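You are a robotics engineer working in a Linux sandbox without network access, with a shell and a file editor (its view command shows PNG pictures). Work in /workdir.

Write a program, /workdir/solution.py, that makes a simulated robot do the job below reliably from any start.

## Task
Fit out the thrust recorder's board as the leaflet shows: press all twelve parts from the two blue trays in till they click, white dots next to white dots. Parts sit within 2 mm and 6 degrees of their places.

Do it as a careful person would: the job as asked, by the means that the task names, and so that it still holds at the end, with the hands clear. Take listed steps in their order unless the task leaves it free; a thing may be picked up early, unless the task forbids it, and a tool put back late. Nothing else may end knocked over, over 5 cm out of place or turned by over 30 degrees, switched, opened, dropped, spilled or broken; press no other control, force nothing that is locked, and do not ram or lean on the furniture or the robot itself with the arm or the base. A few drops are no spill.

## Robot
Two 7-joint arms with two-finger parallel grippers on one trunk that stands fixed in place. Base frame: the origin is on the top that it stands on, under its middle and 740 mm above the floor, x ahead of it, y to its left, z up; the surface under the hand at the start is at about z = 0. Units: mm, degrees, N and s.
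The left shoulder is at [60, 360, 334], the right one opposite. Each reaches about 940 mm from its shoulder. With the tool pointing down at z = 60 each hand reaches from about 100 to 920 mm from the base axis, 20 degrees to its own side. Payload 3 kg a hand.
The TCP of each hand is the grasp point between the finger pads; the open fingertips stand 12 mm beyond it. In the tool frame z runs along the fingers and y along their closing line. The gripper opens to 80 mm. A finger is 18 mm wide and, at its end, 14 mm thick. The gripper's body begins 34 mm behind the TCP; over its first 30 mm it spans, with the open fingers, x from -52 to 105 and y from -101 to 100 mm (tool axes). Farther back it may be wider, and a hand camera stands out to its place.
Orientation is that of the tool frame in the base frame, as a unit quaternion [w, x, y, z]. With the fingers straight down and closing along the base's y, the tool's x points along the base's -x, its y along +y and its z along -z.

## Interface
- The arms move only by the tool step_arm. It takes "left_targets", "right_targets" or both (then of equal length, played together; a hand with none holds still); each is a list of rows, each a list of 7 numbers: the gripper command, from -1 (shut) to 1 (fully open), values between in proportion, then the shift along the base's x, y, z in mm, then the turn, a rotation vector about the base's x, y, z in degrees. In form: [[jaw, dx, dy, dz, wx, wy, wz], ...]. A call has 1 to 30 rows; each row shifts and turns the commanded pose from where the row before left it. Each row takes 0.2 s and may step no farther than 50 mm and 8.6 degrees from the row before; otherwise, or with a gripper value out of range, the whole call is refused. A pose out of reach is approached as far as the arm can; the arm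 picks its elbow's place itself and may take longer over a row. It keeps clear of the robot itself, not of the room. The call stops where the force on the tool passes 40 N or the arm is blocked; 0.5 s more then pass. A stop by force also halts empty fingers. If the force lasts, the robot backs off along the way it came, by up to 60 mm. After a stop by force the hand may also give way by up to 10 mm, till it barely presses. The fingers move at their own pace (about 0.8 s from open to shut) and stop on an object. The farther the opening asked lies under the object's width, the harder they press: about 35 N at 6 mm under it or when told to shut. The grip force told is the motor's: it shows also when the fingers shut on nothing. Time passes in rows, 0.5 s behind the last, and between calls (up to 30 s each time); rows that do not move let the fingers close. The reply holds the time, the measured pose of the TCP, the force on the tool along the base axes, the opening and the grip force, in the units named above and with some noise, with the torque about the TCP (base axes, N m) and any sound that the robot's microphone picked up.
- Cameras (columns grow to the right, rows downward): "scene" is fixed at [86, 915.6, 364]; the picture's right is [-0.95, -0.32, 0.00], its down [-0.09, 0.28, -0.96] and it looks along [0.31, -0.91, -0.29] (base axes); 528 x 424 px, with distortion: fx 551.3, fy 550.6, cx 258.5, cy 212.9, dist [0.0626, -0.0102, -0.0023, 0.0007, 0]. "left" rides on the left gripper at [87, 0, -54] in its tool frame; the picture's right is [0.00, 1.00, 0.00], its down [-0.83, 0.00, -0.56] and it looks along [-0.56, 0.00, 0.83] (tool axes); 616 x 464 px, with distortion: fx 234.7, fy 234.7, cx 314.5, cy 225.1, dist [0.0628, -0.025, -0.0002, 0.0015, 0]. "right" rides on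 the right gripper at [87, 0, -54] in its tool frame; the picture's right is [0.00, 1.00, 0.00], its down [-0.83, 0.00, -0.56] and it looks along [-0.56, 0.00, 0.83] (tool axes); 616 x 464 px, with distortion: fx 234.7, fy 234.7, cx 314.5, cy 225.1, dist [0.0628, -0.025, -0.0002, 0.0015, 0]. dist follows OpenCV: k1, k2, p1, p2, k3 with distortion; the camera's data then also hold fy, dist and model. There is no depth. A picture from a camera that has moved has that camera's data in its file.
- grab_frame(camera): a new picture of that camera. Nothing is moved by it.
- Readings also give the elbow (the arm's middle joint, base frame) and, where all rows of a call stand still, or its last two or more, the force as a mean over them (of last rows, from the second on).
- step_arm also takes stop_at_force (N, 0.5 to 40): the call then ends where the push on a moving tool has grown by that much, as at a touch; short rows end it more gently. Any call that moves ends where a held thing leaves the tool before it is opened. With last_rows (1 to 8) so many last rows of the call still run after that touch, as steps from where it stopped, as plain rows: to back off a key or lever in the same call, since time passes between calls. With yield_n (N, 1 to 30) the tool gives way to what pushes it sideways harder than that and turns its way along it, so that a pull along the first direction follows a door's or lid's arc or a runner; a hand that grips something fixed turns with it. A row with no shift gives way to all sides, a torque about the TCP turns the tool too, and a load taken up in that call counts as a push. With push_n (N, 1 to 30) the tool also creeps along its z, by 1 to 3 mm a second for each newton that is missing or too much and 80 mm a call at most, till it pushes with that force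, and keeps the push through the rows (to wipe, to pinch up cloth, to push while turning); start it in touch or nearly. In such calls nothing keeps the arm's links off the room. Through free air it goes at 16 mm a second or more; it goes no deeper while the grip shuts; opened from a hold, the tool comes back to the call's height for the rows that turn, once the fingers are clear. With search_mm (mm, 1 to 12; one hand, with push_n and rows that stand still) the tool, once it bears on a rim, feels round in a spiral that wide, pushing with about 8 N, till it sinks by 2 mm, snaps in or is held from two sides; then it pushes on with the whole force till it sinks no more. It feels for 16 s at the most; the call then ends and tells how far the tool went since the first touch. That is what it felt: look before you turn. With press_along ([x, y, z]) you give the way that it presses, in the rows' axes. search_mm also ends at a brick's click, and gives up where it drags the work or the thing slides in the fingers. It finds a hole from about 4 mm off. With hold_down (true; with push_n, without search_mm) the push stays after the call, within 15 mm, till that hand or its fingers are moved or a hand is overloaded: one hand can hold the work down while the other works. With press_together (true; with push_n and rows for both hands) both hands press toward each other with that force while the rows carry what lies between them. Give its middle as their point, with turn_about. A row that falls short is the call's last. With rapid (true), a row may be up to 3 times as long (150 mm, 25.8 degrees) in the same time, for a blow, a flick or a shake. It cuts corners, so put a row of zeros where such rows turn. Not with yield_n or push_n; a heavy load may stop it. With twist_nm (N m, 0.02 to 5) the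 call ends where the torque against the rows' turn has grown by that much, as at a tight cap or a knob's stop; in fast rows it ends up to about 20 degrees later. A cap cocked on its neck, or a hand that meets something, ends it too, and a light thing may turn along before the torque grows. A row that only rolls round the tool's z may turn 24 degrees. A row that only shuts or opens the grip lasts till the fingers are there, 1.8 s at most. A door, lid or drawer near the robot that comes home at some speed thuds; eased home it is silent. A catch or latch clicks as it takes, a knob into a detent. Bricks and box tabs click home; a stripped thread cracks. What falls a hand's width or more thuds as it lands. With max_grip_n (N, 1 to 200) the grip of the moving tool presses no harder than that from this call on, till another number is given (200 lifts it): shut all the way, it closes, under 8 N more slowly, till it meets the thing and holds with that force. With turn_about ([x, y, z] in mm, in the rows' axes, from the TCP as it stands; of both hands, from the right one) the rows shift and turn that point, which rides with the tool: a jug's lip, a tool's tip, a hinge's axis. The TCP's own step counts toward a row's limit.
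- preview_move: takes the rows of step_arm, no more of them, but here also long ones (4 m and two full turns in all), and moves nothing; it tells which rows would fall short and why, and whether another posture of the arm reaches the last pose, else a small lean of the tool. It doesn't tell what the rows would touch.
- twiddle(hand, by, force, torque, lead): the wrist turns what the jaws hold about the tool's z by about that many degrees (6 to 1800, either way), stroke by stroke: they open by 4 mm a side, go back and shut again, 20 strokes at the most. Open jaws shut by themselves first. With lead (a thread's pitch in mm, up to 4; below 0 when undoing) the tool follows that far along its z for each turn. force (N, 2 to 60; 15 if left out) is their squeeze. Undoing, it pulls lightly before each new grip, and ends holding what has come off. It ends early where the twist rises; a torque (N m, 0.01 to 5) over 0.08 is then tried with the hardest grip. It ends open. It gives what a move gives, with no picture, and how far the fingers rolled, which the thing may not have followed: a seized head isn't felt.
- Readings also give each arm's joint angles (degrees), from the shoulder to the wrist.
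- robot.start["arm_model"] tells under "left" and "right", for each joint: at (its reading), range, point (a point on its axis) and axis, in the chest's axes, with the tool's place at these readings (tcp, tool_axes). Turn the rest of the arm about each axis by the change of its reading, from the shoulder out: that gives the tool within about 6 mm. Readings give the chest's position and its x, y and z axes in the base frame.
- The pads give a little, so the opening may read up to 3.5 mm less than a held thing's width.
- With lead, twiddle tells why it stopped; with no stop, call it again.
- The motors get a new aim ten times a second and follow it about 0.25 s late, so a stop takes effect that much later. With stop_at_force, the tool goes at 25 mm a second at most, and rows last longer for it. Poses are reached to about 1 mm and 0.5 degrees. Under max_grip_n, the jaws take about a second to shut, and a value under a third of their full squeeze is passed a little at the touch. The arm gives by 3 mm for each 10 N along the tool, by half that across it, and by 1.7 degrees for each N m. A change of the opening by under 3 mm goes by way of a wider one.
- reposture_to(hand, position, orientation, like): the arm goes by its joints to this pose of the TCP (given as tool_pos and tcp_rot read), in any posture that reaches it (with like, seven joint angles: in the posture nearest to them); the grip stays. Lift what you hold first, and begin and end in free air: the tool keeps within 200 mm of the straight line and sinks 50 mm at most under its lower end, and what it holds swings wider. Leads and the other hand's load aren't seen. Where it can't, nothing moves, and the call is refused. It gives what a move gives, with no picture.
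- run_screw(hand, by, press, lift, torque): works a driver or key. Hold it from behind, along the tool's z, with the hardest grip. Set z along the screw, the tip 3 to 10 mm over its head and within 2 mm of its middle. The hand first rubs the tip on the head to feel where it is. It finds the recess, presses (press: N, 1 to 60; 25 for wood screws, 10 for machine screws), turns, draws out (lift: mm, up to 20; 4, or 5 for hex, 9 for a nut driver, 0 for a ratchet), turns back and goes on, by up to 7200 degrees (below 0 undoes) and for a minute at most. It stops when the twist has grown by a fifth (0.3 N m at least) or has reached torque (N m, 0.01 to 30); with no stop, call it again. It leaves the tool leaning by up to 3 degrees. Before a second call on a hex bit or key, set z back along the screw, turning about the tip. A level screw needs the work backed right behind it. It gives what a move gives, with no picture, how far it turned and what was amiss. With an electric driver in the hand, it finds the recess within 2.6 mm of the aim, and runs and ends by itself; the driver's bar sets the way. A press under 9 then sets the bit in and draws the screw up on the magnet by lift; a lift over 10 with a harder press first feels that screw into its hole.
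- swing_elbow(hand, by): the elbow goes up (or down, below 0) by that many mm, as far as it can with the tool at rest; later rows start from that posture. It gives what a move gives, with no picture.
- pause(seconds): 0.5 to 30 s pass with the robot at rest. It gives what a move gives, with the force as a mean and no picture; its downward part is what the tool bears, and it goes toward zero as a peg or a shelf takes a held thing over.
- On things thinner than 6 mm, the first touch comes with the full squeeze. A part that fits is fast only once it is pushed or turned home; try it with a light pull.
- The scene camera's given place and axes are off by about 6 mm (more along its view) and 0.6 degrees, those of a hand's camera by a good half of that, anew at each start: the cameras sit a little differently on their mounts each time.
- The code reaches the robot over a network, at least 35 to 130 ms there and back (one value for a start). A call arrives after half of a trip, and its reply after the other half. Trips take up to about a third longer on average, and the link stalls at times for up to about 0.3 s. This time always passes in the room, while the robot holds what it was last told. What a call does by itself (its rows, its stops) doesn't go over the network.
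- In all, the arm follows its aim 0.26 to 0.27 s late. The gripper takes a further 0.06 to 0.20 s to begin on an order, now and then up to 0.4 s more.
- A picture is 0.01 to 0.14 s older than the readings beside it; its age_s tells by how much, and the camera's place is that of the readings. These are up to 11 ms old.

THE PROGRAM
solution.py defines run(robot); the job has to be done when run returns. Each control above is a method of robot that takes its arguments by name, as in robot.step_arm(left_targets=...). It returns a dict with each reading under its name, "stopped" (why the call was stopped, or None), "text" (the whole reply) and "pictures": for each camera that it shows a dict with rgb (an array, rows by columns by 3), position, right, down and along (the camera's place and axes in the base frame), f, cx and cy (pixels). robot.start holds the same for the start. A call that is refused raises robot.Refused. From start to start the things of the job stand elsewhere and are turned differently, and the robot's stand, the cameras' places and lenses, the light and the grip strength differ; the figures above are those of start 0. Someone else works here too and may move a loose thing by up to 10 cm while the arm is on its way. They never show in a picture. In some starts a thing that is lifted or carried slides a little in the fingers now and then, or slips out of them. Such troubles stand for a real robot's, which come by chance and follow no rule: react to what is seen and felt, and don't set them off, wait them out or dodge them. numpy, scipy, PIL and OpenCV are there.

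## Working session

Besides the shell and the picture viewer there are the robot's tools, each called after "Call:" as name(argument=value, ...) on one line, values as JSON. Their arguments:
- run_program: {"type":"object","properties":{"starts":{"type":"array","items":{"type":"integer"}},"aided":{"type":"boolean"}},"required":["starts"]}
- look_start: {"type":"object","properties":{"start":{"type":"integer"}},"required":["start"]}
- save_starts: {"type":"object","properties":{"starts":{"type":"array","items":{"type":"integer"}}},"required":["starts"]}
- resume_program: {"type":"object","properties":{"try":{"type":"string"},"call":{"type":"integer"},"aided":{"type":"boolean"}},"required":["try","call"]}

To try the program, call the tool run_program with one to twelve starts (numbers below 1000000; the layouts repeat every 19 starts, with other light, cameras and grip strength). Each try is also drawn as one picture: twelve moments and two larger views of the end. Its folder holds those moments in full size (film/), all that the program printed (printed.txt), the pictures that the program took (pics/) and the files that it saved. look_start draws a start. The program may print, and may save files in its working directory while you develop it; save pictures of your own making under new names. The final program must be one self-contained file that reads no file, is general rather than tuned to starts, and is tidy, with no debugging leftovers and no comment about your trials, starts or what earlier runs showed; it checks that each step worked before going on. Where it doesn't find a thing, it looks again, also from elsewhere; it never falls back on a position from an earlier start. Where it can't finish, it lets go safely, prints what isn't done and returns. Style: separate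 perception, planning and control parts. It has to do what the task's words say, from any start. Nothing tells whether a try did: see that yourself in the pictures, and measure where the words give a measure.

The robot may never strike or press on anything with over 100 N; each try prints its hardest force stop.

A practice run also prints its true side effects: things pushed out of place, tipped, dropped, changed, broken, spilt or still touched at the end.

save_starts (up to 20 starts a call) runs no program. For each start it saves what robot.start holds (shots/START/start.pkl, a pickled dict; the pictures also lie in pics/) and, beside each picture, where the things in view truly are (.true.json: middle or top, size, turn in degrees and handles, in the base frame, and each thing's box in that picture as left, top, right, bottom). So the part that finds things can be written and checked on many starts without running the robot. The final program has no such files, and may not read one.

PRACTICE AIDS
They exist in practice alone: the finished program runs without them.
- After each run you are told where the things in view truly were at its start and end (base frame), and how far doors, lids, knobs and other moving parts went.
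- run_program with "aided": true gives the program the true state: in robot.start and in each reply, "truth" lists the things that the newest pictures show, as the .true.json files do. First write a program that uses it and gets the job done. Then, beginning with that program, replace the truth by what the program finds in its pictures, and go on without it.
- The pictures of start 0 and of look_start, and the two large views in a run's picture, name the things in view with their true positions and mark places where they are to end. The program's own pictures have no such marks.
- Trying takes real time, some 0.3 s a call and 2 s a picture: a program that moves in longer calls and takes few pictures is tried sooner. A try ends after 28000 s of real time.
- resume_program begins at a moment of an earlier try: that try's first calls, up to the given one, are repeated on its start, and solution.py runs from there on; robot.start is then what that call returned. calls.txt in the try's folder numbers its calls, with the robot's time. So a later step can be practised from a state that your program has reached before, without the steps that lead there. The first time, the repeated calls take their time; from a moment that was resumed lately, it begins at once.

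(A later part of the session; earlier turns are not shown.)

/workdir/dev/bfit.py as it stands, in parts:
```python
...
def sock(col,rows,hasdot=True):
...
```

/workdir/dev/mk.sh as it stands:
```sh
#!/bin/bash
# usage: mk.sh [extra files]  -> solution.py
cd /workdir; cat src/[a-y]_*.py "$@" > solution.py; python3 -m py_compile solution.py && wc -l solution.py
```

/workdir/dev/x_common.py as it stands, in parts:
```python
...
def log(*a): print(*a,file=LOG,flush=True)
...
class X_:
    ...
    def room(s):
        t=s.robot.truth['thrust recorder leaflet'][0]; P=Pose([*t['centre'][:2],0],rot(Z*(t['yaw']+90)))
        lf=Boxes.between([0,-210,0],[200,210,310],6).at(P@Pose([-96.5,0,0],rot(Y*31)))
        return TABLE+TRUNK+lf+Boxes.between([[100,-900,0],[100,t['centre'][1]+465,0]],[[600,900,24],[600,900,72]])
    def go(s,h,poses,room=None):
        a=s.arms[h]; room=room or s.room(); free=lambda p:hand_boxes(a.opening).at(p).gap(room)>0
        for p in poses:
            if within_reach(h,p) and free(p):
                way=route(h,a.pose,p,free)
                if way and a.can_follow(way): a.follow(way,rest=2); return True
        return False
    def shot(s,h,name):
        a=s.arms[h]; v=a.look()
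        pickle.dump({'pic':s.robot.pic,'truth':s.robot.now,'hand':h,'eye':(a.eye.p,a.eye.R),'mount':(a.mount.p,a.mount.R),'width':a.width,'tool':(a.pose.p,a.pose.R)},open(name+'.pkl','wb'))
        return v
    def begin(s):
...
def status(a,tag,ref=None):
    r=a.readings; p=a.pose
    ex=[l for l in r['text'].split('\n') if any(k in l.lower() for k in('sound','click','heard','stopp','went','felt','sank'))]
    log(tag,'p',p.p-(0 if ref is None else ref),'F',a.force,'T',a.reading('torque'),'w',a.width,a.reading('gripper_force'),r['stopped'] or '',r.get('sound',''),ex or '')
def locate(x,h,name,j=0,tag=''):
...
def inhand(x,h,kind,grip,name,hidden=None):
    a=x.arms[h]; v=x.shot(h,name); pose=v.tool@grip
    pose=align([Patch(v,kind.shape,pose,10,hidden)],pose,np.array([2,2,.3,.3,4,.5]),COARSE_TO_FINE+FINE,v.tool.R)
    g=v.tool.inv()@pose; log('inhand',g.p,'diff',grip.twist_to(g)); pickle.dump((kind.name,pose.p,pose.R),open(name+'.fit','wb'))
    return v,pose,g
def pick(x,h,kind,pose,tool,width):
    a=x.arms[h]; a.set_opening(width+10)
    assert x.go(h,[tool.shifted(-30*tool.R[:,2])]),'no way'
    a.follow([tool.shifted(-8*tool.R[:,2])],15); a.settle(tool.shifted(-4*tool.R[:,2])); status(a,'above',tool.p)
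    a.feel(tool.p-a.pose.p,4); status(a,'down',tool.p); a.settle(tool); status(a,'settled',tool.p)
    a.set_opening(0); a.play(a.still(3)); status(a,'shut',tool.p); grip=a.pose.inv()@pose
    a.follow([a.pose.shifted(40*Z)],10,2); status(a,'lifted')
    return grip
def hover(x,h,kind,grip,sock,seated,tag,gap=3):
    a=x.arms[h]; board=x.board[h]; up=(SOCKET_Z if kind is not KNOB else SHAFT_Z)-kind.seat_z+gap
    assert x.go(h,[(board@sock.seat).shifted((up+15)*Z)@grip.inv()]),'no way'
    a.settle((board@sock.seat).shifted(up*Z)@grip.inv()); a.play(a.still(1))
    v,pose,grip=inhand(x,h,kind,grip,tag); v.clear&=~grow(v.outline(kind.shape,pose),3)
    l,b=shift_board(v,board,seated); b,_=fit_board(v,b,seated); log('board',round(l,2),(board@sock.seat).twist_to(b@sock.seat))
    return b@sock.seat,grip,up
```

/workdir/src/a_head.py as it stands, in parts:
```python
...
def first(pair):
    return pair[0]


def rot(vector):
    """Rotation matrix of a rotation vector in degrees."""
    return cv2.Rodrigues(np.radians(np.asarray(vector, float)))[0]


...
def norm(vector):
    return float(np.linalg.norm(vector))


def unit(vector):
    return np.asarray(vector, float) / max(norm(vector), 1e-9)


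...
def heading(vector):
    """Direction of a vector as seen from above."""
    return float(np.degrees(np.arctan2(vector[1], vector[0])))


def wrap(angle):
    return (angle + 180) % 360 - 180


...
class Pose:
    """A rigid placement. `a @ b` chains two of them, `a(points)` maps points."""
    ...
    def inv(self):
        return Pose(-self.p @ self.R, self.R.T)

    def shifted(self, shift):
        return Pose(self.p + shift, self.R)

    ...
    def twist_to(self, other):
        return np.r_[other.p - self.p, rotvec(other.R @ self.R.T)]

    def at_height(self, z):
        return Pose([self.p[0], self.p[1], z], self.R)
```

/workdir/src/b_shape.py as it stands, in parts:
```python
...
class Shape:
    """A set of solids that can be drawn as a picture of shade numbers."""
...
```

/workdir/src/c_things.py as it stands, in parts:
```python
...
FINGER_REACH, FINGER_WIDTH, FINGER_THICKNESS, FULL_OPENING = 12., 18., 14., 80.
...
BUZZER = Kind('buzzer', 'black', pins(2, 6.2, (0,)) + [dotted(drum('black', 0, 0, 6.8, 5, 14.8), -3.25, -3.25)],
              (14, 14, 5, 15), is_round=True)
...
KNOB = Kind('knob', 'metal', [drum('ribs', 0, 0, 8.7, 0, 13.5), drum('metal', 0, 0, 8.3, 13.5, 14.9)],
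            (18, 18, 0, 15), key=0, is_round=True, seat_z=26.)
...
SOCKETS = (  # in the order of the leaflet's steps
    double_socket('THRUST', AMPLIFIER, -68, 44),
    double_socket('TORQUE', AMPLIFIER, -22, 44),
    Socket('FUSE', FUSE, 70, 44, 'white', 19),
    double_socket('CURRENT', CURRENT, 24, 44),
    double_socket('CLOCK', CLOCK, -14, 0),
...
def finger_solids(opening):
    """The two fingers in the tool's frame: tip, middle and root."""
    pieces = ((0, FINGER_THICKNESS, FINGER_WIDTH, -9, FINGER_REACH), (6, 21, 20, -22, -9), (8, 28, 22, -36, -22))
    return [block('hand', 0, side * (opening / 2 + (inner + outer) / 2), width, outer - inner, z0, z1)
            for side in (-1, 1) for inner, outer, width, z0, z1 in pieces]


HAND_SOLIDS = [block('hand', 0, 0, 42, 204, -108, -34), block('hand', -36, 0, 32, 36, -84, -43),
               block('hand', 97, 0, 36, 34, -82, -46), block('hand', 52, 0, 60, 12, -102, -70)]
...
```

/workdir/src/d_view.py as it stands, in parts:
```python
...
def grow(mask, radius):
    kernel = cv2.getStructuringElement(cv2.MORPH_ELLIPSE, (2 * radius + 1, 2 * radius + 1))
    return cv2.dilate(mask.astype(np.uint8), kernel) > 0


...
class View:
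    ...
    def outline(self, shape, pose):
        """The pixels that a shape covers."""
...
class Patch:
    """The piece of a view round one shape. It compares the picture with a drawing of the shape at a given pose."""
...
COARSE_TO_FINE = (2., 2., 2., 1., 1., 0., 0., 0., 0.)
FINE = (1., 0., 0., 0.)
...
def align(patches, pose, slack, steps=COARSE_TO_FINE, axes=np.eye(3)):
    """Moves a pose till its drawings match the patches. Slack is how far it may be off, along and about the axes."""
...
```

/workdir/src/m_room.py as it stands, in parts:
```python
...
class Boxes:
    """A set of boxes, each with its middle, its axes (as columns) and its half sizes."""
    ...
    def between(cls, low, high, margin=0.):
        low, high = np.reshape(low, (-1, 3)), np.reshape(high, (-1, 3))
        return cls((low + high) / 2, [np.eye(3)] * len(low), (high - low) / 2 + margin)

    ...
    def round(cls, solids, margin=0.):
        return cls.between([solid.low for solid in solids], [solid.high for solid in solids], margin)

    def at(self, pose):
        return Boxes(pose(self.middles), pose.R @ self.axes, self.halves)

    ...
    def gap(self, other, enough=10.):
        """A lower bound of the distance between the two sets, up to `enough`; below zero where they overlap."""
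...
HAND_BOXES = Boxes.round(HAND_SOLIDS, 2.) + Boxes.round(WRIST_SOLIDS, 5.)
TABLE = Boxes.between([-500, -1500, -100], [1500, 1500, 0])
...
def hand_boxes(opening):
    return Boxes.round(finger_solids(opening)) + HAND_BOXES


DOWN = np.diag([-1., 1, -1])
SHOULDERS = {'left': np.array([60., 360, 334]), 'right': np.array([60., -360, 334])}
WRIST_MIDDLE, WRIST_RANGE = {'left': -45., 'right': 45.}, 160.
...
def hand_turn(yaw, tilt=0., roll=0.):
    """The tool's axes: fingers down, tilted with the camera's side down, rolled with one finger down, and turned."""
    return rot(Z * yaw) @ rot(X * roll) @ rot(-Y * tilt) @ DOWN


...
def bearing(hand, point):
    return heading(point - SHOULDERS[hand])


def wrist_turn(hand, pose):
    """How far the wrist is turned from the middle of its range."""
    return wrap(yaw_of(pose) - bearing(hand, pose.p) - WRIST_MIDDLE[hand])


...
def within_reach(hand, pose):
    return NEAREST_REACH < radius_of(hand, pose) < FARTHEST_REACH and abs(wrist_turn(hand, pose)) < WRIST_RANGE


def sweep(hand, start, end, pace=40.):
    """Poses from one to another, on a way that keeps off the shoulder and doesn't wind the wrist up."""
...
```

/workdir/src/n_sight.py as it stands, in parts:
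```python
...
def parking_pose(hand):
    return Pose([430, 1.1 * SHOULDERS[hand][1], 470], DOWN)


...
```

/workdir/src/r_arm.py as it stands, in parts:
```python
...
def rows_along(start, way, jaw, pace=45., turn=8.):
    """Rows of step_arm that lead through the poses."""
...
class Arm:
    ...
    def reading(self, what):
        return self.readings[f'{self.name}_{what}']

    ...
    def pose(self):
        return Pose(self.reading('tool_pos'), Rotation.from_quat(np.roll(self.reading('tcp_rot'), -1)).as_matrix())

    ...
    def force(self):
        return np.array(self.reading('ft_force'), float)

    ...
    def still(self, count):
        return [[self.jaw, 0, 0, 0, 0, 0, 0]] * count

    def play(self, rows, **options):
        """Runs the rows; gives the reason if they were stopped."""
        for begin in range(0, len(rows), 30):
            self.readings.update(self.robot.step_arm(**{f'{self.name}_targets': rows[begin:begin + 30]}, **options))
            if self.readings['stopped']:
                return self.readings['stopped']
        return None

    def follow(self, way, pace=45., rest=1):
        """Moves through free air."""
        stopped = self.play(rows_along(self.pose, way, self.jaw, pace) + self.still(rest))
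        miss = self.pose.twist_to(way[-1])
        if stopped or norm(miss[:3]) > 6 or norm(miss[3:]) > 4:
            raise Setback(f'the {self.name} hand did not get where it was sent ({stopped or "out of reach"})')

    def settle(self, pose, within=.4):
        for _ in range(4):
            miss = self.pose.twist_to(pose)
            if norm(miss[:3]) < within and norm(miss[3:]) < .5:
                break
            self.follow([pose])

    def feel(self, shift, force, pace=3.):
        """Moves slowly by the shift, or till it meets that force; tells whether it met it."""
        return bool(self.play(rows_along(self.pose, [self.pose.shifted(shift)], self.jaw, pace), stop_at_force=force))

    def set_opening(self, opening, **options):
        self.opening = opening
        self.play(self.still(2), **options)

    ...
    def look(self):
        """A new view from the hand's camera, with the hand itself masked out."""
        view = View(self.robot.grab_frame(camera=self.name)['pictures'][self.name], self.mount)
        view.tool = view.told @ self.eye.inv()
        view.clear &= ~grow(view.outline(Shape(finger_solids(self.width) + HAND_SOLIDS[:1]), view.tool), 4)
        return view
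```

```bash
cd /workdir; python3 - <<'E'
p='/workdir/src/m_room.py'; s=open(p).read()
a=s.index('TRUNK = '); b=s.index('\n',a)
s=s[:a]+"ARM_FEET = Boxes.between([[-60, 285, 0], [-60, -435, 0]], [[135, 435, 400], [135, -285, 400]])"+s[b:]
open(p,'w').write(s)
E
sed -i 's/TABLE+TRUNK/TABLE+ARM_FEET/' dev/x_common.py
cat > dev/x_2.py <<'E'

def pv(robot,a,way):
    way=way[::-1][::int(np.ceil(len(way)/28))][::-1]
    return robot.preview_move(**{a.name+'_targets':rows_along(a.pose,way,a.jaw,1e4,1e4)})['text']
def code(t): return '.' if 'every row' in t else 'b' if "robot's body" in t else 'a' if 'other arm' in t else 'j' if 'joint' in t else '?'
def run(robot):
    x=X_(robot); L,R=x.arms['left'],x.arms['right']
    for h,a in x.arms.items(): x.go(h,[parking_pose(h)],TABLE)
    S=np.array([330,0,230.])
    A=Pose(S,hand_turn(-90,45)); B=Pose(S,hand_turn(90,45))
    L.set_opening(21); R.set_opening(33)
    x.go('left',[A.shifted(-7*A.R[:,2]+3*A.R[:,0])],TABLE); status(L,'A'); log(L.reading('joint angles'))
    x.go('right',[B.shifted(-120*B.R[:,2])],TABLE); status(R,'B'); log(R.reading('joint angles'))
    log(pv(robot,R,[B.shifted(-d*B.R[:,2]) for d in (80,60,40,30,25,20,15)]))
    for d in (70,45):
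        R.play(rows_along(R.pose,[B.shifted(-d*B.R[:,2])],R.jaw,10)+R.still(2)); status(R,'B%d'%d,B.shifted(-d*B.R[:,2]).p); x.shot('right','B%d'%d); x.shot('left','A%d'%d)
    R.feel(35*B.R[:,2],4); status(R,'felt',S); log((R.pose.p-S)@B.R, R.readings['text'][:60]); status(L,'A'); x.shot('right','Bt'); x.shot('left','At'); robot.grab_frame(camera='scene')
    R.follow([B.shifted(-120*B.R[:,2])]); 
    for h,a in x.arms.items(): x.go(h,[parking_pose(h)],TABLE)
    L.set_opening(34); x.go('left',[Pose([380,150,160],DOWN)],TABLE)
    for park in (Pose([430,-396,470],DOWN),Pose([400,-420,640],DOWN),Pose([330,-600,560],hand_turn(-45)),Pose([620,-480,520],DOWN)):
        log(park.p,x.go('right',[park],TABLE),R.reading('elbow'))
        for p in ((160,-285),(180,-240),(200,-267),(180,-341),(207,-374),(238,-359),(255,-400),(268,-440)):
            p=np.array([*p,20.]); c=''
            for w in range(-150,151,30):
                g=Pose(p,hand_turn(bearing('left',p)+WRIST_MIDDLE['left']+w)); m=Pose([330,p[1],110],g.R)
                c+=code(pv(robot,L,sweep('left',L.pose,m,60)+[g.at_height(60),g]))
            log('  ',p,c)
    x.go('left',[parking_pose('left')],TABLE); R.set_opening(34); x.go('right',[Pose([400,-360,160],DOWN)],TABLE)
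    for p in ((160,-285),(180,-240),(200,-267),(180,-341),(207,-374),(238,-359),(255,-400),(268,-440)):
        p=np.array([*p,20.]); row=[]
        for tilt in (15,25,35,45):
            c=''
            for dy in (-40,-20,0,20,40):
                g=Pose(p,hand_turn(bearing('right',p)+dy,-tilt)); c+=code(pv(robot,R,sweep('right',R.pose,g.shifted(-80*g.R[:,2]),60)+[g]))
            row.append(c)
        log('own',p,round(norm(p[:2]-SHOULDERS['right'][:2])),*row)
E
dev/mk.sh dev/x_common.py dev/x_2.py
```

```text
1105 solution.py
```

Call:
run_program(starts=[0])

```text
start 0: the program ran to its end; ended at 110 s after 554 calls; force stops 0; side effects: none; picture: runs/010_start0/film.png
truly, at the start (base frame, mm): recorder carrier board middle [356.0, 4.0, 18.0], turned -94.0 degrees; blue processor module middle [183.0, 145.0, 6.0], turned 132.0 degrees; green amplifier module middle [452.0, 246.0, 9.0], turned -74.0 degrees; green amplifier module middle [242.0, -242.0, 5.0], turned -92.0 degrees; red current module middle [481.0, -83.0, 6.0], turned 45.0 degrees; purple clock module middle [255.0, 399.0, 6.0], turned 114.0 degrees; teal display module middle [479.0, 103.0, 6.0], turned -38.0 degrees; orange relay middle [471.0, -32.0, 10.0], turned -156.0 degrees; black buzzer middle [492.0, 25.0, 8.0], turned 59.0 degrees; yellow fuse middle [346.0, -340.0, 6.0], turned -39.0 degrees; green terminal plug middle [405.0, -263.0, 10.0], turned -103.0 degrees; green terminal plug middle [382.0, 196.0, 10.0], turned 71.0 degrees; silver menu knob middle [205.0, 29.0, 8.0], turned 47.0 degrees; thrust recorder leaflet middle [615.0, -10.0, 133.0], turned -90.0 degrees; blue parts tray middle [365.0, -265.0, 7.0], turned -90.0 degrees; yellow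 duster middle [341.0, -594.0, 17.0]
truly, at the end (base frame, mm): recorder carrier board middle [356.0, 4.0, 18.0], turned -94.0 degrees; blue processor module middle [183.0, 145.0, 6.0], turned 132.0 degrees; green amplifier module middle [452.0, 246.0, 9.0], turned -74.0 degrees; green amplifier module middle [242.0, -242.0, 5.0], turned -92.0 degrees; red current module middle [481.0, -83.0, 6.0], turned 45.0 degrees; purple clock module middle [255.0, 399.0, 6.0], turned 114.0 degrees; teal display module middle [479.0, 103.0, 6.0], turned -38.0 degrees; orange relay middle [471.0, -32.0, 10.0], turned -156.0 degrees; black buzzer middle [492.0, 25.0, 8.0], turned 59.0 degrees; yellow fuse middle [346.0, -340.0, 6.0], turned -39.0 degrees; green terminal plug middle [405.0, -263.0, 10.0], turned -103.0 degrees; green terminal plug middle [382.0, 196.0, 10.0], turned 71.0 degrees; silver menu knob middle [205.0, 29.0, 8.0], turned 47.0 degrees; blue parts tray middle [365.0, -265.0, 7.0], turned -90.0 degrees; yellow duster middle [341.0, -594.0, 17.0]; thrust recorder leaflet middle [615.0, -10.0, 133.0], turned -90.0 degrees
```

```bash
cd /workdir; cut -c1-420 $(ls -d runs/*_start0 | tail -1)/log.txt
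```

```text
A p [329.6   9.3 232.2] F [-0.3  0.1 -0.3] T [0.04, 0.03, 0.0] w 21.0 0.0   
[115.1, -37.0, -70.2, 164.9, 22.2, -3.5, -73.3]
B p [328.2 -82.8 313.7] F [ 0.4  0.2 -0.2] T [-0.02, -0.05, 0.04] w 32.7 0.1   
[65.0, -43.1, -27.7, 168.0, 36.8, 25.5, -81.0]
every row is in reach
B70 p [ 1.   0.1 -0.4] F [-0.1  0.4 -0.8] T [0.0, -0.03, 0.01] w 32.7 0.1   
B45 p [0.3  0.42 0.08] F [-0.2 -0.2 -0.1] T [-0.02, -0.01, 0.02] w 32.7 0.1   
felt p [  0.8 -11.   12.4] F [ 0.  -1.1  0.6] T [0.0, 0.02, 0.02] w 32.9 0.2 stopped in row 11 (right hand): the force on the tool changed by as much as was asked (hand on the other arm); the commanded pose now lies on the row's line, as far along as the tool got  ["stopped in row 11 (right hand): the force on the tool changed by as much as was asked (hand on the other arm); the commanded pose now lies on the row's l
[ -0.99  -0.8  -16.55] t: 26.8
left_tool_pos: [329.5, 9.3, 232.3]
left_tcp_rot: [0.
A p [329.5   9.3 232.3] F [-0.2  0.6  0.3] T [0.01, 0.04, -0.02] w 21.0 0.0 stopped in row 11 (right hand): the force on the tool changed by as much as was asked (hand on the other arm); the commanded pose now lies on the row's line, as far along as the tool got  ["stopped in row 11 (right hand): the force on the tool changed by as much as was asked (hand on the other arm); the commanded pose now lies on the row's li
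[ 430. -396.  470.] True [-46.5, -346.8, 642.9]
   [ 160. -285.   20.] bbbbbbbbbbb
   [ 180. -240.   20.] bbbb...bbbb
   [ 200. -267.   20.] bbb...bbbbb
   [ 180. -341.   20.] bbbbbabbbba
   [ 207. -374.   20.] baaaaabaaaa
   [ 238. -359.   20.] bb...bbbbba
   [ 255. -400.   20.] b....bb.bb.
   [ 268. -440.   20.] ???????????
[ 400. -420.  640.] True [-24.3, -352.5, 649.1]
   [ 160. -285.   20.] bbbbbbbbbbb
   [ 180. -240.   20.] bbbb...bbbb
   [ 200. -267.   20.] bbb...bbbbb
   [ 180. -341.   20.] bbbbbbbbbba
   [ 207. -374.   20.] baaaaabaaaa
   [ 238. -359.   20.] bb...bbbbba
   [ 255. -400.   20.] b....bb.bb.
   [ 268. -440.   20.] ???????????
[ 330. -600.  560.] True [-42.7, -335.7, 643.7]
   [ 160. -285.   20.] bbbaaabbaaa
   [ 180. -240.   20.] abbaaaabbab
   [ 200. -267.   20.] bbb...bbbbb
   [ 180. -341.   20.] aaaaaabaaaa
   [ 207. -374.   20.] aaaaaaaaaaa
   [ 238. -359.   20.] aa..abbaaaa
   [ 255. -400.   20.] a...abaaaaa
   [ 268. -440.   20.] ???????????
[ 620. -480.  520.] True [158.5, -377.0, 646.7]
   [ 160. -285.   20.] bbbbbbbbbbb
   [ 180. -240.   20.] bbbb...bbbb
   [ 200. -267.   20.] bbb...bbbbb
   [ 180. -341.   20.] bbaaaaaaaab
   [ 207. -374.   20.] aaaaaaaaaaa
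   [ 238. -359.   20.] bb...aaaaaa
   [ 255. -400.   20.] b....aa.aa.
   [ 268. -440.   20.] ???????????
own [ 160. -285.   20.] 125 bbbjb bbjjj bbjbb bbbbb
own [ 180. -240.   20.] 170 jbjjj .bbb. ..... .....
own [ 200. -267.   20.] 168 bbbjb .bbb. ..... .....
own [ 180. -341.   20.] 121 bbbbb bbbbb bbbbb bbbbb
own [ 207. -374.   20.] 148 bbbbb jbbbb .bbb. .....
own [ 238. -359.   20.] 178 bbbbb ..... ..... .....
own [ 255. -400.   20.] 199 ....b ..... ..... .....
own [ 268. -440.   20.] 223 ..... ..... ..... .....
```

```bash
cd /workdir; python3 - <<'E'
p='/workdir/src/r_arm.py'; s=open(p).read()
a=s.index('    def settle'); b=s.index('    def feel')
s=s[:a]+'''    def settle(self, pose, back, within=.35):
        """Comes exactly to a pose. The joints stick a little, so each correction comes in anew from `back`."""
        for _ in range(4):
            miss = self.pose.twist_to(pose)
            if norm(np.cross(miss[:3], unit(back))) < within and norm(miss[:3]) < 2 * within and norm(miss[3:]) < .6:
                break
            self.follow([pose.shifted(back), pose.shifted(back), pose.shifted(back / 2), pose])

'''+s[b:]
s=s.replace('''({stopped or "out of reach"})')''','''({stopped or np.round(miss, 1)})')''')
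s=s.replace('''        view.clear &= ~grow(view.outline(Shape(finger_solids(self.width) + HAND_SOLIDS[:1]), view.tool), 4)
''','''        view.whole = view.clear
        view.clear = view.clear & ~grow(view.outline(Shape(finger_solids(self.width) + HAND_SOLIDS[:1]), view.tool), 4)
''')
open(p,'w').write(s)
p='/workdir/dev/x_common.py'; s=open(p).read()
s=s.replace("a.follow([tool.shifted(-8*tool.R[:,2])],15); a.settle(tool.shifted(-4*tool.R[:,2])); status(a,'above',tool.p)","a.follow([tool.shifted(-8*tool.R[:,2])],15); a.settle(tool.shifted(-4*tool.R[:,2]),5*Z); status(a,'above',tool.p)")
s=s.replace("a.feel(tool.p-a.pose.p,4); status(a,'down',tool.p); a.settle(tool); status(a,'settled',tool.p)","a.feel(Z*(tool.p-a.pose.p),4); status(a,'down',tool.p)")
s=s.replace("@grip.inv()); a.play(a.still(1))","@grip.inv(),5*Z); a.play(a.still(1))")
s=s.replace("""    pose=align([Patch(v,kind.shape,pose,10,hidden)],pose,np.array([2,2,.3,.3,4,.5]),""","""    w=copy.copy(v); w.clear=v.whole
    pose=align([Patch(w,kind.shape,pose,10,hidden)],pose,np.array([.5,1,.5,.3,2,.5]),""").replace("pose=align([Patch(w,kind.shape,pose,10,hidden)],pose,np.array([.5,1,.5,.3,2,.5]),COARSE_TO_FINE+FINE,v.tool.R)","pose=align([Patch(w,kind.shape,pose,10,hidden)],pose,np.array([.3,1,.15,.3,1,.5]),COARSE_TO_FINE+FINE,v.tool.R)")
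s=s.replace("r['stopped'] or '',r.get('sound',''),ex or '')","'STOP' if r['stopped'] else '',[e[:230] for e in ex if 'stopped in' not in e] or '')")
s+='''
def probe(a,seat,grip,up,offs):
    out=[]
    for off in offs:
        goal=seat.shifted(seat.R@[*off,0])@grip.inv()
        a.settle(goal.shifted((up-1)*Z),4*Z,.3); e=(a.pose.p-(seat@grip.inv()).p)@seat.R
        a.feel(-6*Z,5,1.); a.play(a.still(3)); e2=(a.pose.p-(seat@grip.inv()).p)@seat.R
        log('  probe',off,e[:2],'->',e2,'F',a.force@seat.R,'snap' if 'heard' in a.readings['text'] else '')
        a.play([[a.jaw,0,0,2.,0,0,0]]*3)
def push(a,goal,most=22):
    for k in range(30):
        a.play([[a.jaw,0,0,-1.2,0,0,0]]+a.still(2)); log('  step',a.pose.p-goal.p,a.force,[l for l in a.readings['text'].split('\\n') if 'heard' in l] or '')
        if a.force[2]>most or a.readings['stopped'] or a.pose.p[2]<goal.p[2]-3: break
'''
open(p,'w').write(s)
E
cat > dev/x_1.py <<'E'

def run(robot):
    x=X_(robot); x.begin(); seated=[]
    for name,j,si,h in (('processor',0,5,'right'),('menu',0,11,'right'),('buzzer',0,7,'right')):
      try:
        a=x.arms[h]; sock=SOCKETS[si]; log('=====',name)
        kind,pose=locate(x,h,name,j)
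        yaw=heading(pose.R[:,0]) if kind is not KNOB else 0
        yaw=min((yaw,yaw+180),key=lambda y:abs(wrap(y))) if kind is not BUZZER else 0
        tip={'relay':8,'menu':4,'buzzer':7}.get(name,5.3)
        tool=Pose(pose([0,0,tip+12]),hand_turn(yaw))
        if kind is KNOB: pose=Pose(pose.p,rot(Z*heading(x.board[h].R[:,0])))
        grip=pick(x,h,kind,pose,tool,2*kind.body[1,1])
        _,_,g2=inhand(x,h,kind,grip,name+'_held')
        seat,grip,up=hover(x,h,kind,grip,sock,seated,name+'_hover')
        probe(a,seat,grip,up,[(0,d) for d in (-2.4,-1.8,-1.2,-.6,0,.6,1.2,1.8,2.4)]+[(d,0) for d in (-3,-2,-1,1,2,3)])
        inhand(x,h,kind,grip,name+'_probed')
        goal=seat@grip.inv()
        a.settle(goal.shifted((up-1.5)*Z),4*Z,.3); push(a,goal)
        inhand(x,h,kind,grip,name+'_in')
        a.set_opening(2*kind.body[1,1]+8); status(a,'open',goal.p); log(a.readings['text'][-200:]); a.follow([a.pose.shifted(30*Z)],10,2); x.shot(h,name+'_after')
        seated.append(sock)
      except Exception as e: log('FAILED',repr(e)); status(a,'',goal.p); a.set_opening(40); a.follow([a.pose.shifted(50*Z)])
E
dev/mk.sh dev/x_common.py dev/x_1.py; cat > dev/lg.sh <<'E'
#!/bin/bash
cd /workdir; cut -c1-${2:-200} $(ls -d runs/*_start$1 | tail -1)/log.txt | sed 's/  */ /g; s/\[ /[/g'
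E
chmod +x dev/lg.sh
```

```text
1107 solution.py
```

Call:
run_program(starts=[0], aided=true)

```text
start 0: the program crashed; ended at 104 s after 62 calls; force stops 0; side effects: none; picture: runs/011_start0/film.png
truly, at the start (base frame, mm): recorder carrier board middle [356.0, 4.0, 18.0], turned -94.0 degrees; blue processor module middle [183.0, 145.0, 6.0], turned 132.0 degrees; green amplifier module middle [452.0, 246.0, 9.0], turned -74.0 degrees; green amplifier module middle [242.0, -242.0, 5.0], turned -92.0 degrees; red current module middle [481.0, -83.0, 6.0], turned 45.0 degrees; purple clock module middle [255.0, 399.0, 6.0], turned 114.0 degrees; teal display module middle [479.0, 103.0, 6.0], turned -38.0 degrees; orange relay middle [471.0, -32.0, 10.0], turned -156.0 degrees; black buzzer middle [492.0, 25.0, 8.0], turned 59.0 degrees; yellow fuse middle [346.0, -340.0, 6.0], turned -39.0 degrees; green terminal plug middle [405.0, -263.0, 10.0], turned -103.0 degrees; green terminal plug middle [382.0, 196.0, 10.0], turned 71.0 degrees; silver menu knob middle [205.0, 29.0, 8.0], turned 47.0 degrees; thrust recorder leaflet middle [615.0, -10.0, 133.0], turned -90.0 degrees; blue parts tray middle [365.0, -265.0, 7.0], turned -90.0 degrees; yellow duster middle [341.0, -594.0, 17.0]
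truly, at the end (base frame, mm): recorder carrier board middle [356.0, 4.0, 18.0], turned -94.0 degrees; blue processor module middle [183.0, 145.0, 6.0], turned 132.0 degrees; green amplifier module middle [452.0, 246.0, 9.0], turned -74.0 degrees; red current module middle [481.0, -83.0, 6.0], turned 45.0 degrees; purple clock module middle [255.0, 399.0, 6.0], turned 114.0 degrees; teal display module middle [479.0, 103.0, 6.0], turned -38.0 degrees; orange relay middle [471.0, -32.0, 10.0], turned -156.0 degrees; black buzzer middle [492.0, 25.0, 8.0], turned 59.0 degrees; green terminal plug middle [405.0, -263.0, 10.0], turned -103.0 degrees; green terminal plug middle [382.0, 196.0, 10.0], turned 71.0 degrees; silver menu knob middle [205.0, 29.0, 8.0], turned 47.0 degrees; blue module tray middle [365.0, 245.0, 7.0], turned -90.0 degrees; teal junior t-shirt middle [366.0, 550.0, 38.0]; white laundry tub middle [360.0, 560.0, 35.0], turned 0.0 degrees
Traceback (most recent call last):
  File "solution.py", line 1097, in run
    grip=pick(x,h,kind,pose,tool,2*kind.body[1,1])
  File "solution.py", line 1059, in pick
    assert x.go(h,[tool.shifted(-30*tool.R[:,2])]),'no way'
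           ~~~~^^^^^^^^^^^^^^^^^^^^^^^^^^^^^^^^^^^
AssertionError: no way

During handling of the above exception, another exception occurred:

Traceback (most recent call last):
  File "solution.py", line 1107, in run
    except Exception as e: log('FAILED',repr(e)); status(a,'',goal.p); a.set_opening(40); a.follow([a.pose.shifted(50*Z)])
                                                              ^^^^
UnboundLocalError: cannot access local variable 'goal' where it is not associated with a value
```

```bash
cd /workdir; dev/lg.sh 0 | tail -n +4
```

```text
===== processor
located processor [182.47 144.62 6.43] [183.0, 145.0, 6.0] 131.57837340957198 132.0 up [-0.01 0. 1. ] [-0.75 -0.66 -0. ]
FAILED AssertionError('no way')
```

```bash
cd /workdir; cat > src/o_holds.py <<'E'


# ======================================================================================================================
# Planning: how to hold a part
# ======================================================================================================================

class Hold:
    """A way to hold a part: the tool's pose in the part's frame, the width held and the opening to come in with."""

    def __init__(self, tool, width, play, cost):
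        self.tool, self.width, self.play, self.cost = tool, width, play, cost
        self.opening = int(round(width + 2 * play))


def extent(kind, direction):
    """Half the size of a part's body along a direction of its own frame."""
    half = np.ptp(kind.body, axis=0) / 2
    if kind.is_round:
        return half[0] * norm(direction[:2]) + half[2] * abs(direction[2])
    return half @ abs(direction)


def upper_side(kind, pose):
    """The side of a part that faces up, as a direction in its own frame."""
    up = pose.R[2]
    if kind.is_round and abs(up[2]) < .7:
        return unit(up * [1, 1, 0])
    return np.eye(3)[abs(up).argmax()] * np.sign(up[abs(up).argmax()])


def closing_lines(kind, side):
    """The directions in which the fingers can close when they come from that side."""
    if abs(side[2]) > .7:
        return [rot(Z * turn)[:, 1] for turn in range(0, 360, 15 if kind.is_round else 90)]
    return [np.cross(side, Z), np.cross(Z, side), Z, -Z]


def hold_at(kind, side, line, bite, slide=0., tilt=0., play=4., cost=0.):
    """Fingers that come from a side, close along a line and reach `bite` past the body's near face."""
    across = np.cross(side, line)
    turn = np.array([across, line, -side]).T @ rot(-Y * tilt)
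    lowest = FINGER_REACH * abs(turn[:, 2] @ side) + FINGER_WIDTH / 2 * abs(turn[:, 0] @ side)
    place = kind.body.mean(0) + side * (extent(kind, side) - bite + lowest) + across * (slide - 9 * turn[:, 2] @ across)
    width = 2 * extent(kind, line)
    if abs(line[2]) > .7:
        place, width = place - Z * (kind.body[:, 2].mean() - kind.height / 2), kind.height
    return Hold(Pose(place, turn), width, play, cost)


def bites(kind, side):
    """How far the fingers may reach down a part, the firmest first."""
    if kind.is_flat:
        return [3.7] if side[2] > 0 else [4.5]
    full = 2 * extent(kind, side) - (1.5 if abs(side[2]) > .7 else .9)
    return [min(full, 12.)] + [bite for bite in (6.5, 3.8) if bite < full - 1]


def holds(kind, side, tilts):
    """The holds on a part from one side, the best first."""
    found = []
    for line in closing_lines(kind, side):
        room = extent(kind, np.cross(side, line))
        slides = [0] + [sign * step for step in (3, 6, 9, 13) for sign in (1, -1) if step <= room + 2 * (not kind.is_round)]
        for (rank, bite), slide, tilt, play in itertools.product(enumerate(bites(kind, side)), slides, tilts, (4., 2.)):
            cost = (rank + abs(slide) / 4 + abs(tilt) / 12 + (4 - play) / 1.5 + 4 * (abs(line[2]) > .7)
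                    + (extent(kind, line) > room + 1) * (2 if room < 4 else .5))
            found.append(hold_at(kind, side, line, bite + 2.5 * (kind.is_flat and abs(tilt) > 20), slide, tilt, play, cost))
    return sorted(found, key=lambda hold: hold.cost)


def handover_holds(kind, side):
    """Pairs of holds for turning a part pins-down: one hand has it from the given side, the other takes it from above."""
    pairs = []
    half = extent(kind, Z)
    for line, flip, play in itertools.product(closing_lines(kind, side)[::1 + 2 * kind.is_round * (side[2] < -.7)], (1, -1), (4., 2.)):
        if abs(line[2]) > .7:
            continue
        cost = (4 - play) / 1.5
        if kind.is_flat:
            giver = hold_at(kind, side, line, bites(kind, side)[0], play=play)
            taker = hold_at(kind, Z, flip * np.cross(Z, line), bites(kind, Z)[0])
        else:
            taker = hold_at(kind, Z, flip * line, half - .5)
            if side[2] < -.7:
                giver = hold_at(kind, side, line, half - 1, play=play)
            else:
                camera_up = np.cross(side, line)[2]
                giver = hold_at(kind, side, line, bites(kind, side)[0], -camera_up * (FINGER_WIDTH / 2 + 1), play=play)
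                cost += 2 * (camera_up > 0) + (taker.tool.R[:, 0] @ side > 0)
        if HAND_BOXES.at(giver.tool).gap(HAND_BOXES.at(taker.tool)) > 2:
            giver.cost = cost
            pairs.append((giver, taker))
    return sorted(pairs, key=lambda pair: pair[0].cost)


def meeting_poses(giver_hand, giver, taker):
    """Poses of a part in mid-air at which the two hands, leaning toward each other, could both hold it."""
    one, two = -giver.tool.R[:, 2], -taker.tool.R[:, 2]
    toward = unit(one - two)
    if norm(one + two) > .5:
        ups = [unit(one + two)]
    else:
        ups = [unit(-giver.tool.R[:, 0] - taker.tool.R[:, 0]), unit(giver.tool.R[:, 0] + taker.tool.R[:, 0])]
    for spin, x, z, up in itertools.product((0, 25, -25, 50, -50), (400, 360), (150, 230), ups):
        outward = rot(Z * spin) @ Y * np.sign(SHOULDERS[giver_hand][1])
        turn = np.array([outward, Z, np.cross(outward, Z)]).T @ np.array([toward, up, np.cross(toward, up)])
        yield Pose([x, 0, z], turn)
E
cat > dev/x_1.py <<'E'

def seat_ok(x,h,sock,hold,spin=0):
    t=x.board[h]@sock.seat@Pose(R=rot(Z*spin))@hold.tool
    return within_reach(h,t) and hand_boxes(hold.opening).at(t.shifted(6*Z)).gap(x.room())>-4
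def insert(x,h,kind,grip,sock,seated,name,offs):
    a=x.arms[h]
    seat,grip,up=hover(x,h,kind,grip,sock,seated,name+'_hover')
    probe(a,seat,grip,up,offs)
    goal=seat@grip.inv()
    a.settle(goal.shifted((up-1.5)*Z),4*Z,.3); push(a,goal)
    inhand(x,h,kind,grip,name+'_in')
    a.set_opening(a.width+9); status(a,'open',goal.p); a.follow([a.pose.shifted(30*Z)],10,2); x.shot(h,name+'_after')
    seated.append(sock)
OFFS=[(0,d) for d in (-2.1,-1.4,-.7,0,.7,1.4,2.1)]+[(d,0) for d in (-3,-1.5,1.5,3)]
def run(robot):
    x=X_(robot); x.begin(); seated=[]
    for name,j,si,h in (('processor',0,5,'right'),('menu',0,11,'right')):
      try:
        a=x.arms[h]; sock=SOCKETS[si]; log('=====',name)
        kind,pose=locate(x,h,name,j)
        if kind is KNOB: pose=Pose(pose.p,rot(Z*heading(x.board[h].R[:,0])))
        hold=next(g for g in holds(kind,Z,(0,)) if within_reach(h,pose@g.tool) and seat_ok(x,h,sock,g) and abs(wrist_turn(h,pose@g.tool))<100)
        log('hold',hold.tool.p,hold.width)
        grip=pick(x,h,kind,pose,pose@hold.tool,hold.width)
        _,_,g2=inhand(x,h,kind,grip,name+'_held')
        insert(x,h,kind,grip,sock,seated,name,OFFS)
      except Exception as e: log('FAILED',repr(e)); a.set_opening(60); a.follow([a.pose.shifted(50*Z)])
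    for name,j,si in (('terminal',0,9),('fuse',0,2)):
      try:
        A,B=x.arms['right'],x.arms['left']; sock=SOCKETS[si]; log('=====',name); x.go('left',[parking_pose('left')])
        kind,pose=locate(x,'right',name,j)
        giver,taker=next((g,t) for g,t in handover_holds(kind,upper_side(kind,pose)) if within_reach('right',pose@g.tool) and seat_ok(x,'left',sock,t))
        log('cost',giver.cost,giver.tool.p,taker.tool.p)
        grip=pick(x,'right',kind,pose,pose@giver.tool,giver.width)
        _,_,grip=inhand(x,'right',kind,grip,name+'_held')
        st=next(m for m in meeting_poses('right',giver,taker) if within_reach('right',m@giver.tool) and within_reach('left',m@taker.tool))
        assert x.go('right',[st@giver.tool]); status(A,'A'); log(A.reading('joint angles'))
        B.set_opening(taker.opening+2); pose=A.pose@grip; t=pose@taker.tool; vs=[]
        assert x.go('left',[t@Pose([0,0,-110])])
        for i,d in enumerate(([-45,0,-70],[0,0,-22])):
            B.follow([t@Pose(d)],20,2); v=x.shot('left',f'{name}_meet{i}'); v.clear=v.whole; vs.append(v)
        p2=align([Patch(v,kind.shape,pose) for v in vs],pose,np.array([3,3,3,1,1,1.]),(3.,3.)+COARSE_TO_FINE+FINE); log('meet',pose.twist_to(p2),B.reading('joint angles'))
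        for i in (0,1): pickle.dump((kind.name,p2.p,p2.R),open(f'{name}_meet{i}.fit','wb'))
        t=p2@taker.tool; back=-t.R[:,2]
        B.settle(t.shifted(8*back),5*back); B.feel(-back*((B.pose.p-t.p)@back),3); status(B,'B in',t.p)
        B.set_opening(0); B.play(B.still(3)); status(B,'B shut',t.p); status(A,'A'); grip=B.pose.inv()@p2
        A.set_opening(giver.opening+4); status(A,'A open'); status(B,'B',t.p); A.follow([A.pose@Pose([0,0,-70])],15)
        x.go('right',[parking_pose('right')]); _,_,grip=inhand(x,'left',kind,grip,name+'_taken')
        insert(x,'left',kind,grip,sock,seated,name,OFFS)
      except Exception as e: log('FAILED',repr(e)); return
E
dev/mk.sh dev/x_common.py dev/x_1.py
```

```text
1241 solution.py
```

Call:
run_program(starts=[0], aided=true)

```text
start 0: the program ran to its end; ended at 682 s after 438 calls; force stops 0; side effects: none; picture: runs/012_start0/film.png
truly, at the start (base frame, mm): recorder carrier board middle [356.0, 4.0, 18.0], turned -94.0 degrees; blue processor module middle [183.0, 145.0, 6.0], turned 132.0 degrees; green amplifier module middle [452.0, 246.0, 9.0], turned -74.0 degrees; green amplifier module middle [242.0, -242.0, 5.0], turned -92.0 degrees; red current module middle [481.0, -83.0, 6.0], turned 45.0 degrees; purple clock module middle [255.0, 399.0, 6.0], turned 114.0 degrees; teal display module middle [479.0, 103.0, 6.0], turned -38.0 degrees; orange relay middle [471.0, -32.0, 10.0], turned -156.0 degrees; black buzzer middle [492.0, 25.0, 8.0], turned 59.0 degrees; yellow fuse middle [346.0, -340.0, 6.0], turned -39.0 degrees; green terminal plug middle [405.0, -263.0, 10.0], turned -103.0 degrees; green terminal plug middle [382.0, 196.0, 10.0], turned 71.0 degrees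; silver menu knob middle [205.0, 29.0, 8.0], turned 47.0 degrees; thrust recorder leaflet middle [615.0, -10.0, 133.0], turned -90.0 degrees; blue parts tray middle [365.0, -265.0, 7.0], turned -90.0 degrees; yellow duster middle [341.0, -594.0, 17.0]
truly, at the end (base frame, mm): recorder carrier board middle [356.0, 4.0, 18.0], turned -94.0 degrees; blue processor module middle [361.0, 69.0, 26.0], turned -93.0 degrees; green amplifier module middle [452.0, 246.0, 9.0], turned -74.0 degrees; green amplifier module middle [242.0, -242.0, 5.0], turned -92.0 degrees; red current module middle [481.0, -83.0, 6.0], turned 45.0 degrees; purple clock module middle [255.0, 399.0, 6.0], turned 114.0 degrees; teal display module middle [479.0, 103.0, 6.0], turned -38.0 degrees; orange relay middle [471.0, -32.0, 10.0], turned -156.0 degrees; black buzzer middle [492.0, 25.0, 8.0], turned 59.0 degrees; yellow fuse middle [346.0, -340.0, 6.0], turned -39.0 degrees; green terminal plug middle [350.0, -71.0, 30.0], turned -95.0 degrees; green terminal plug middle [382.0, 196.0, 10.0], turned 71.0 degrees; silver menu knob middle [310.0, -26.0, 32.0], turned 47.0 degrees; blue parts tray middle [365.0, -265.0, 7.0], turned -90.0 degrees; thrust recorder leaflet middle [615.0, -10.0, 133.0], turned -90.0 degrees; blue module tray middle [365.0, 245.0, 7.0], turned -90.0 degrees
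```

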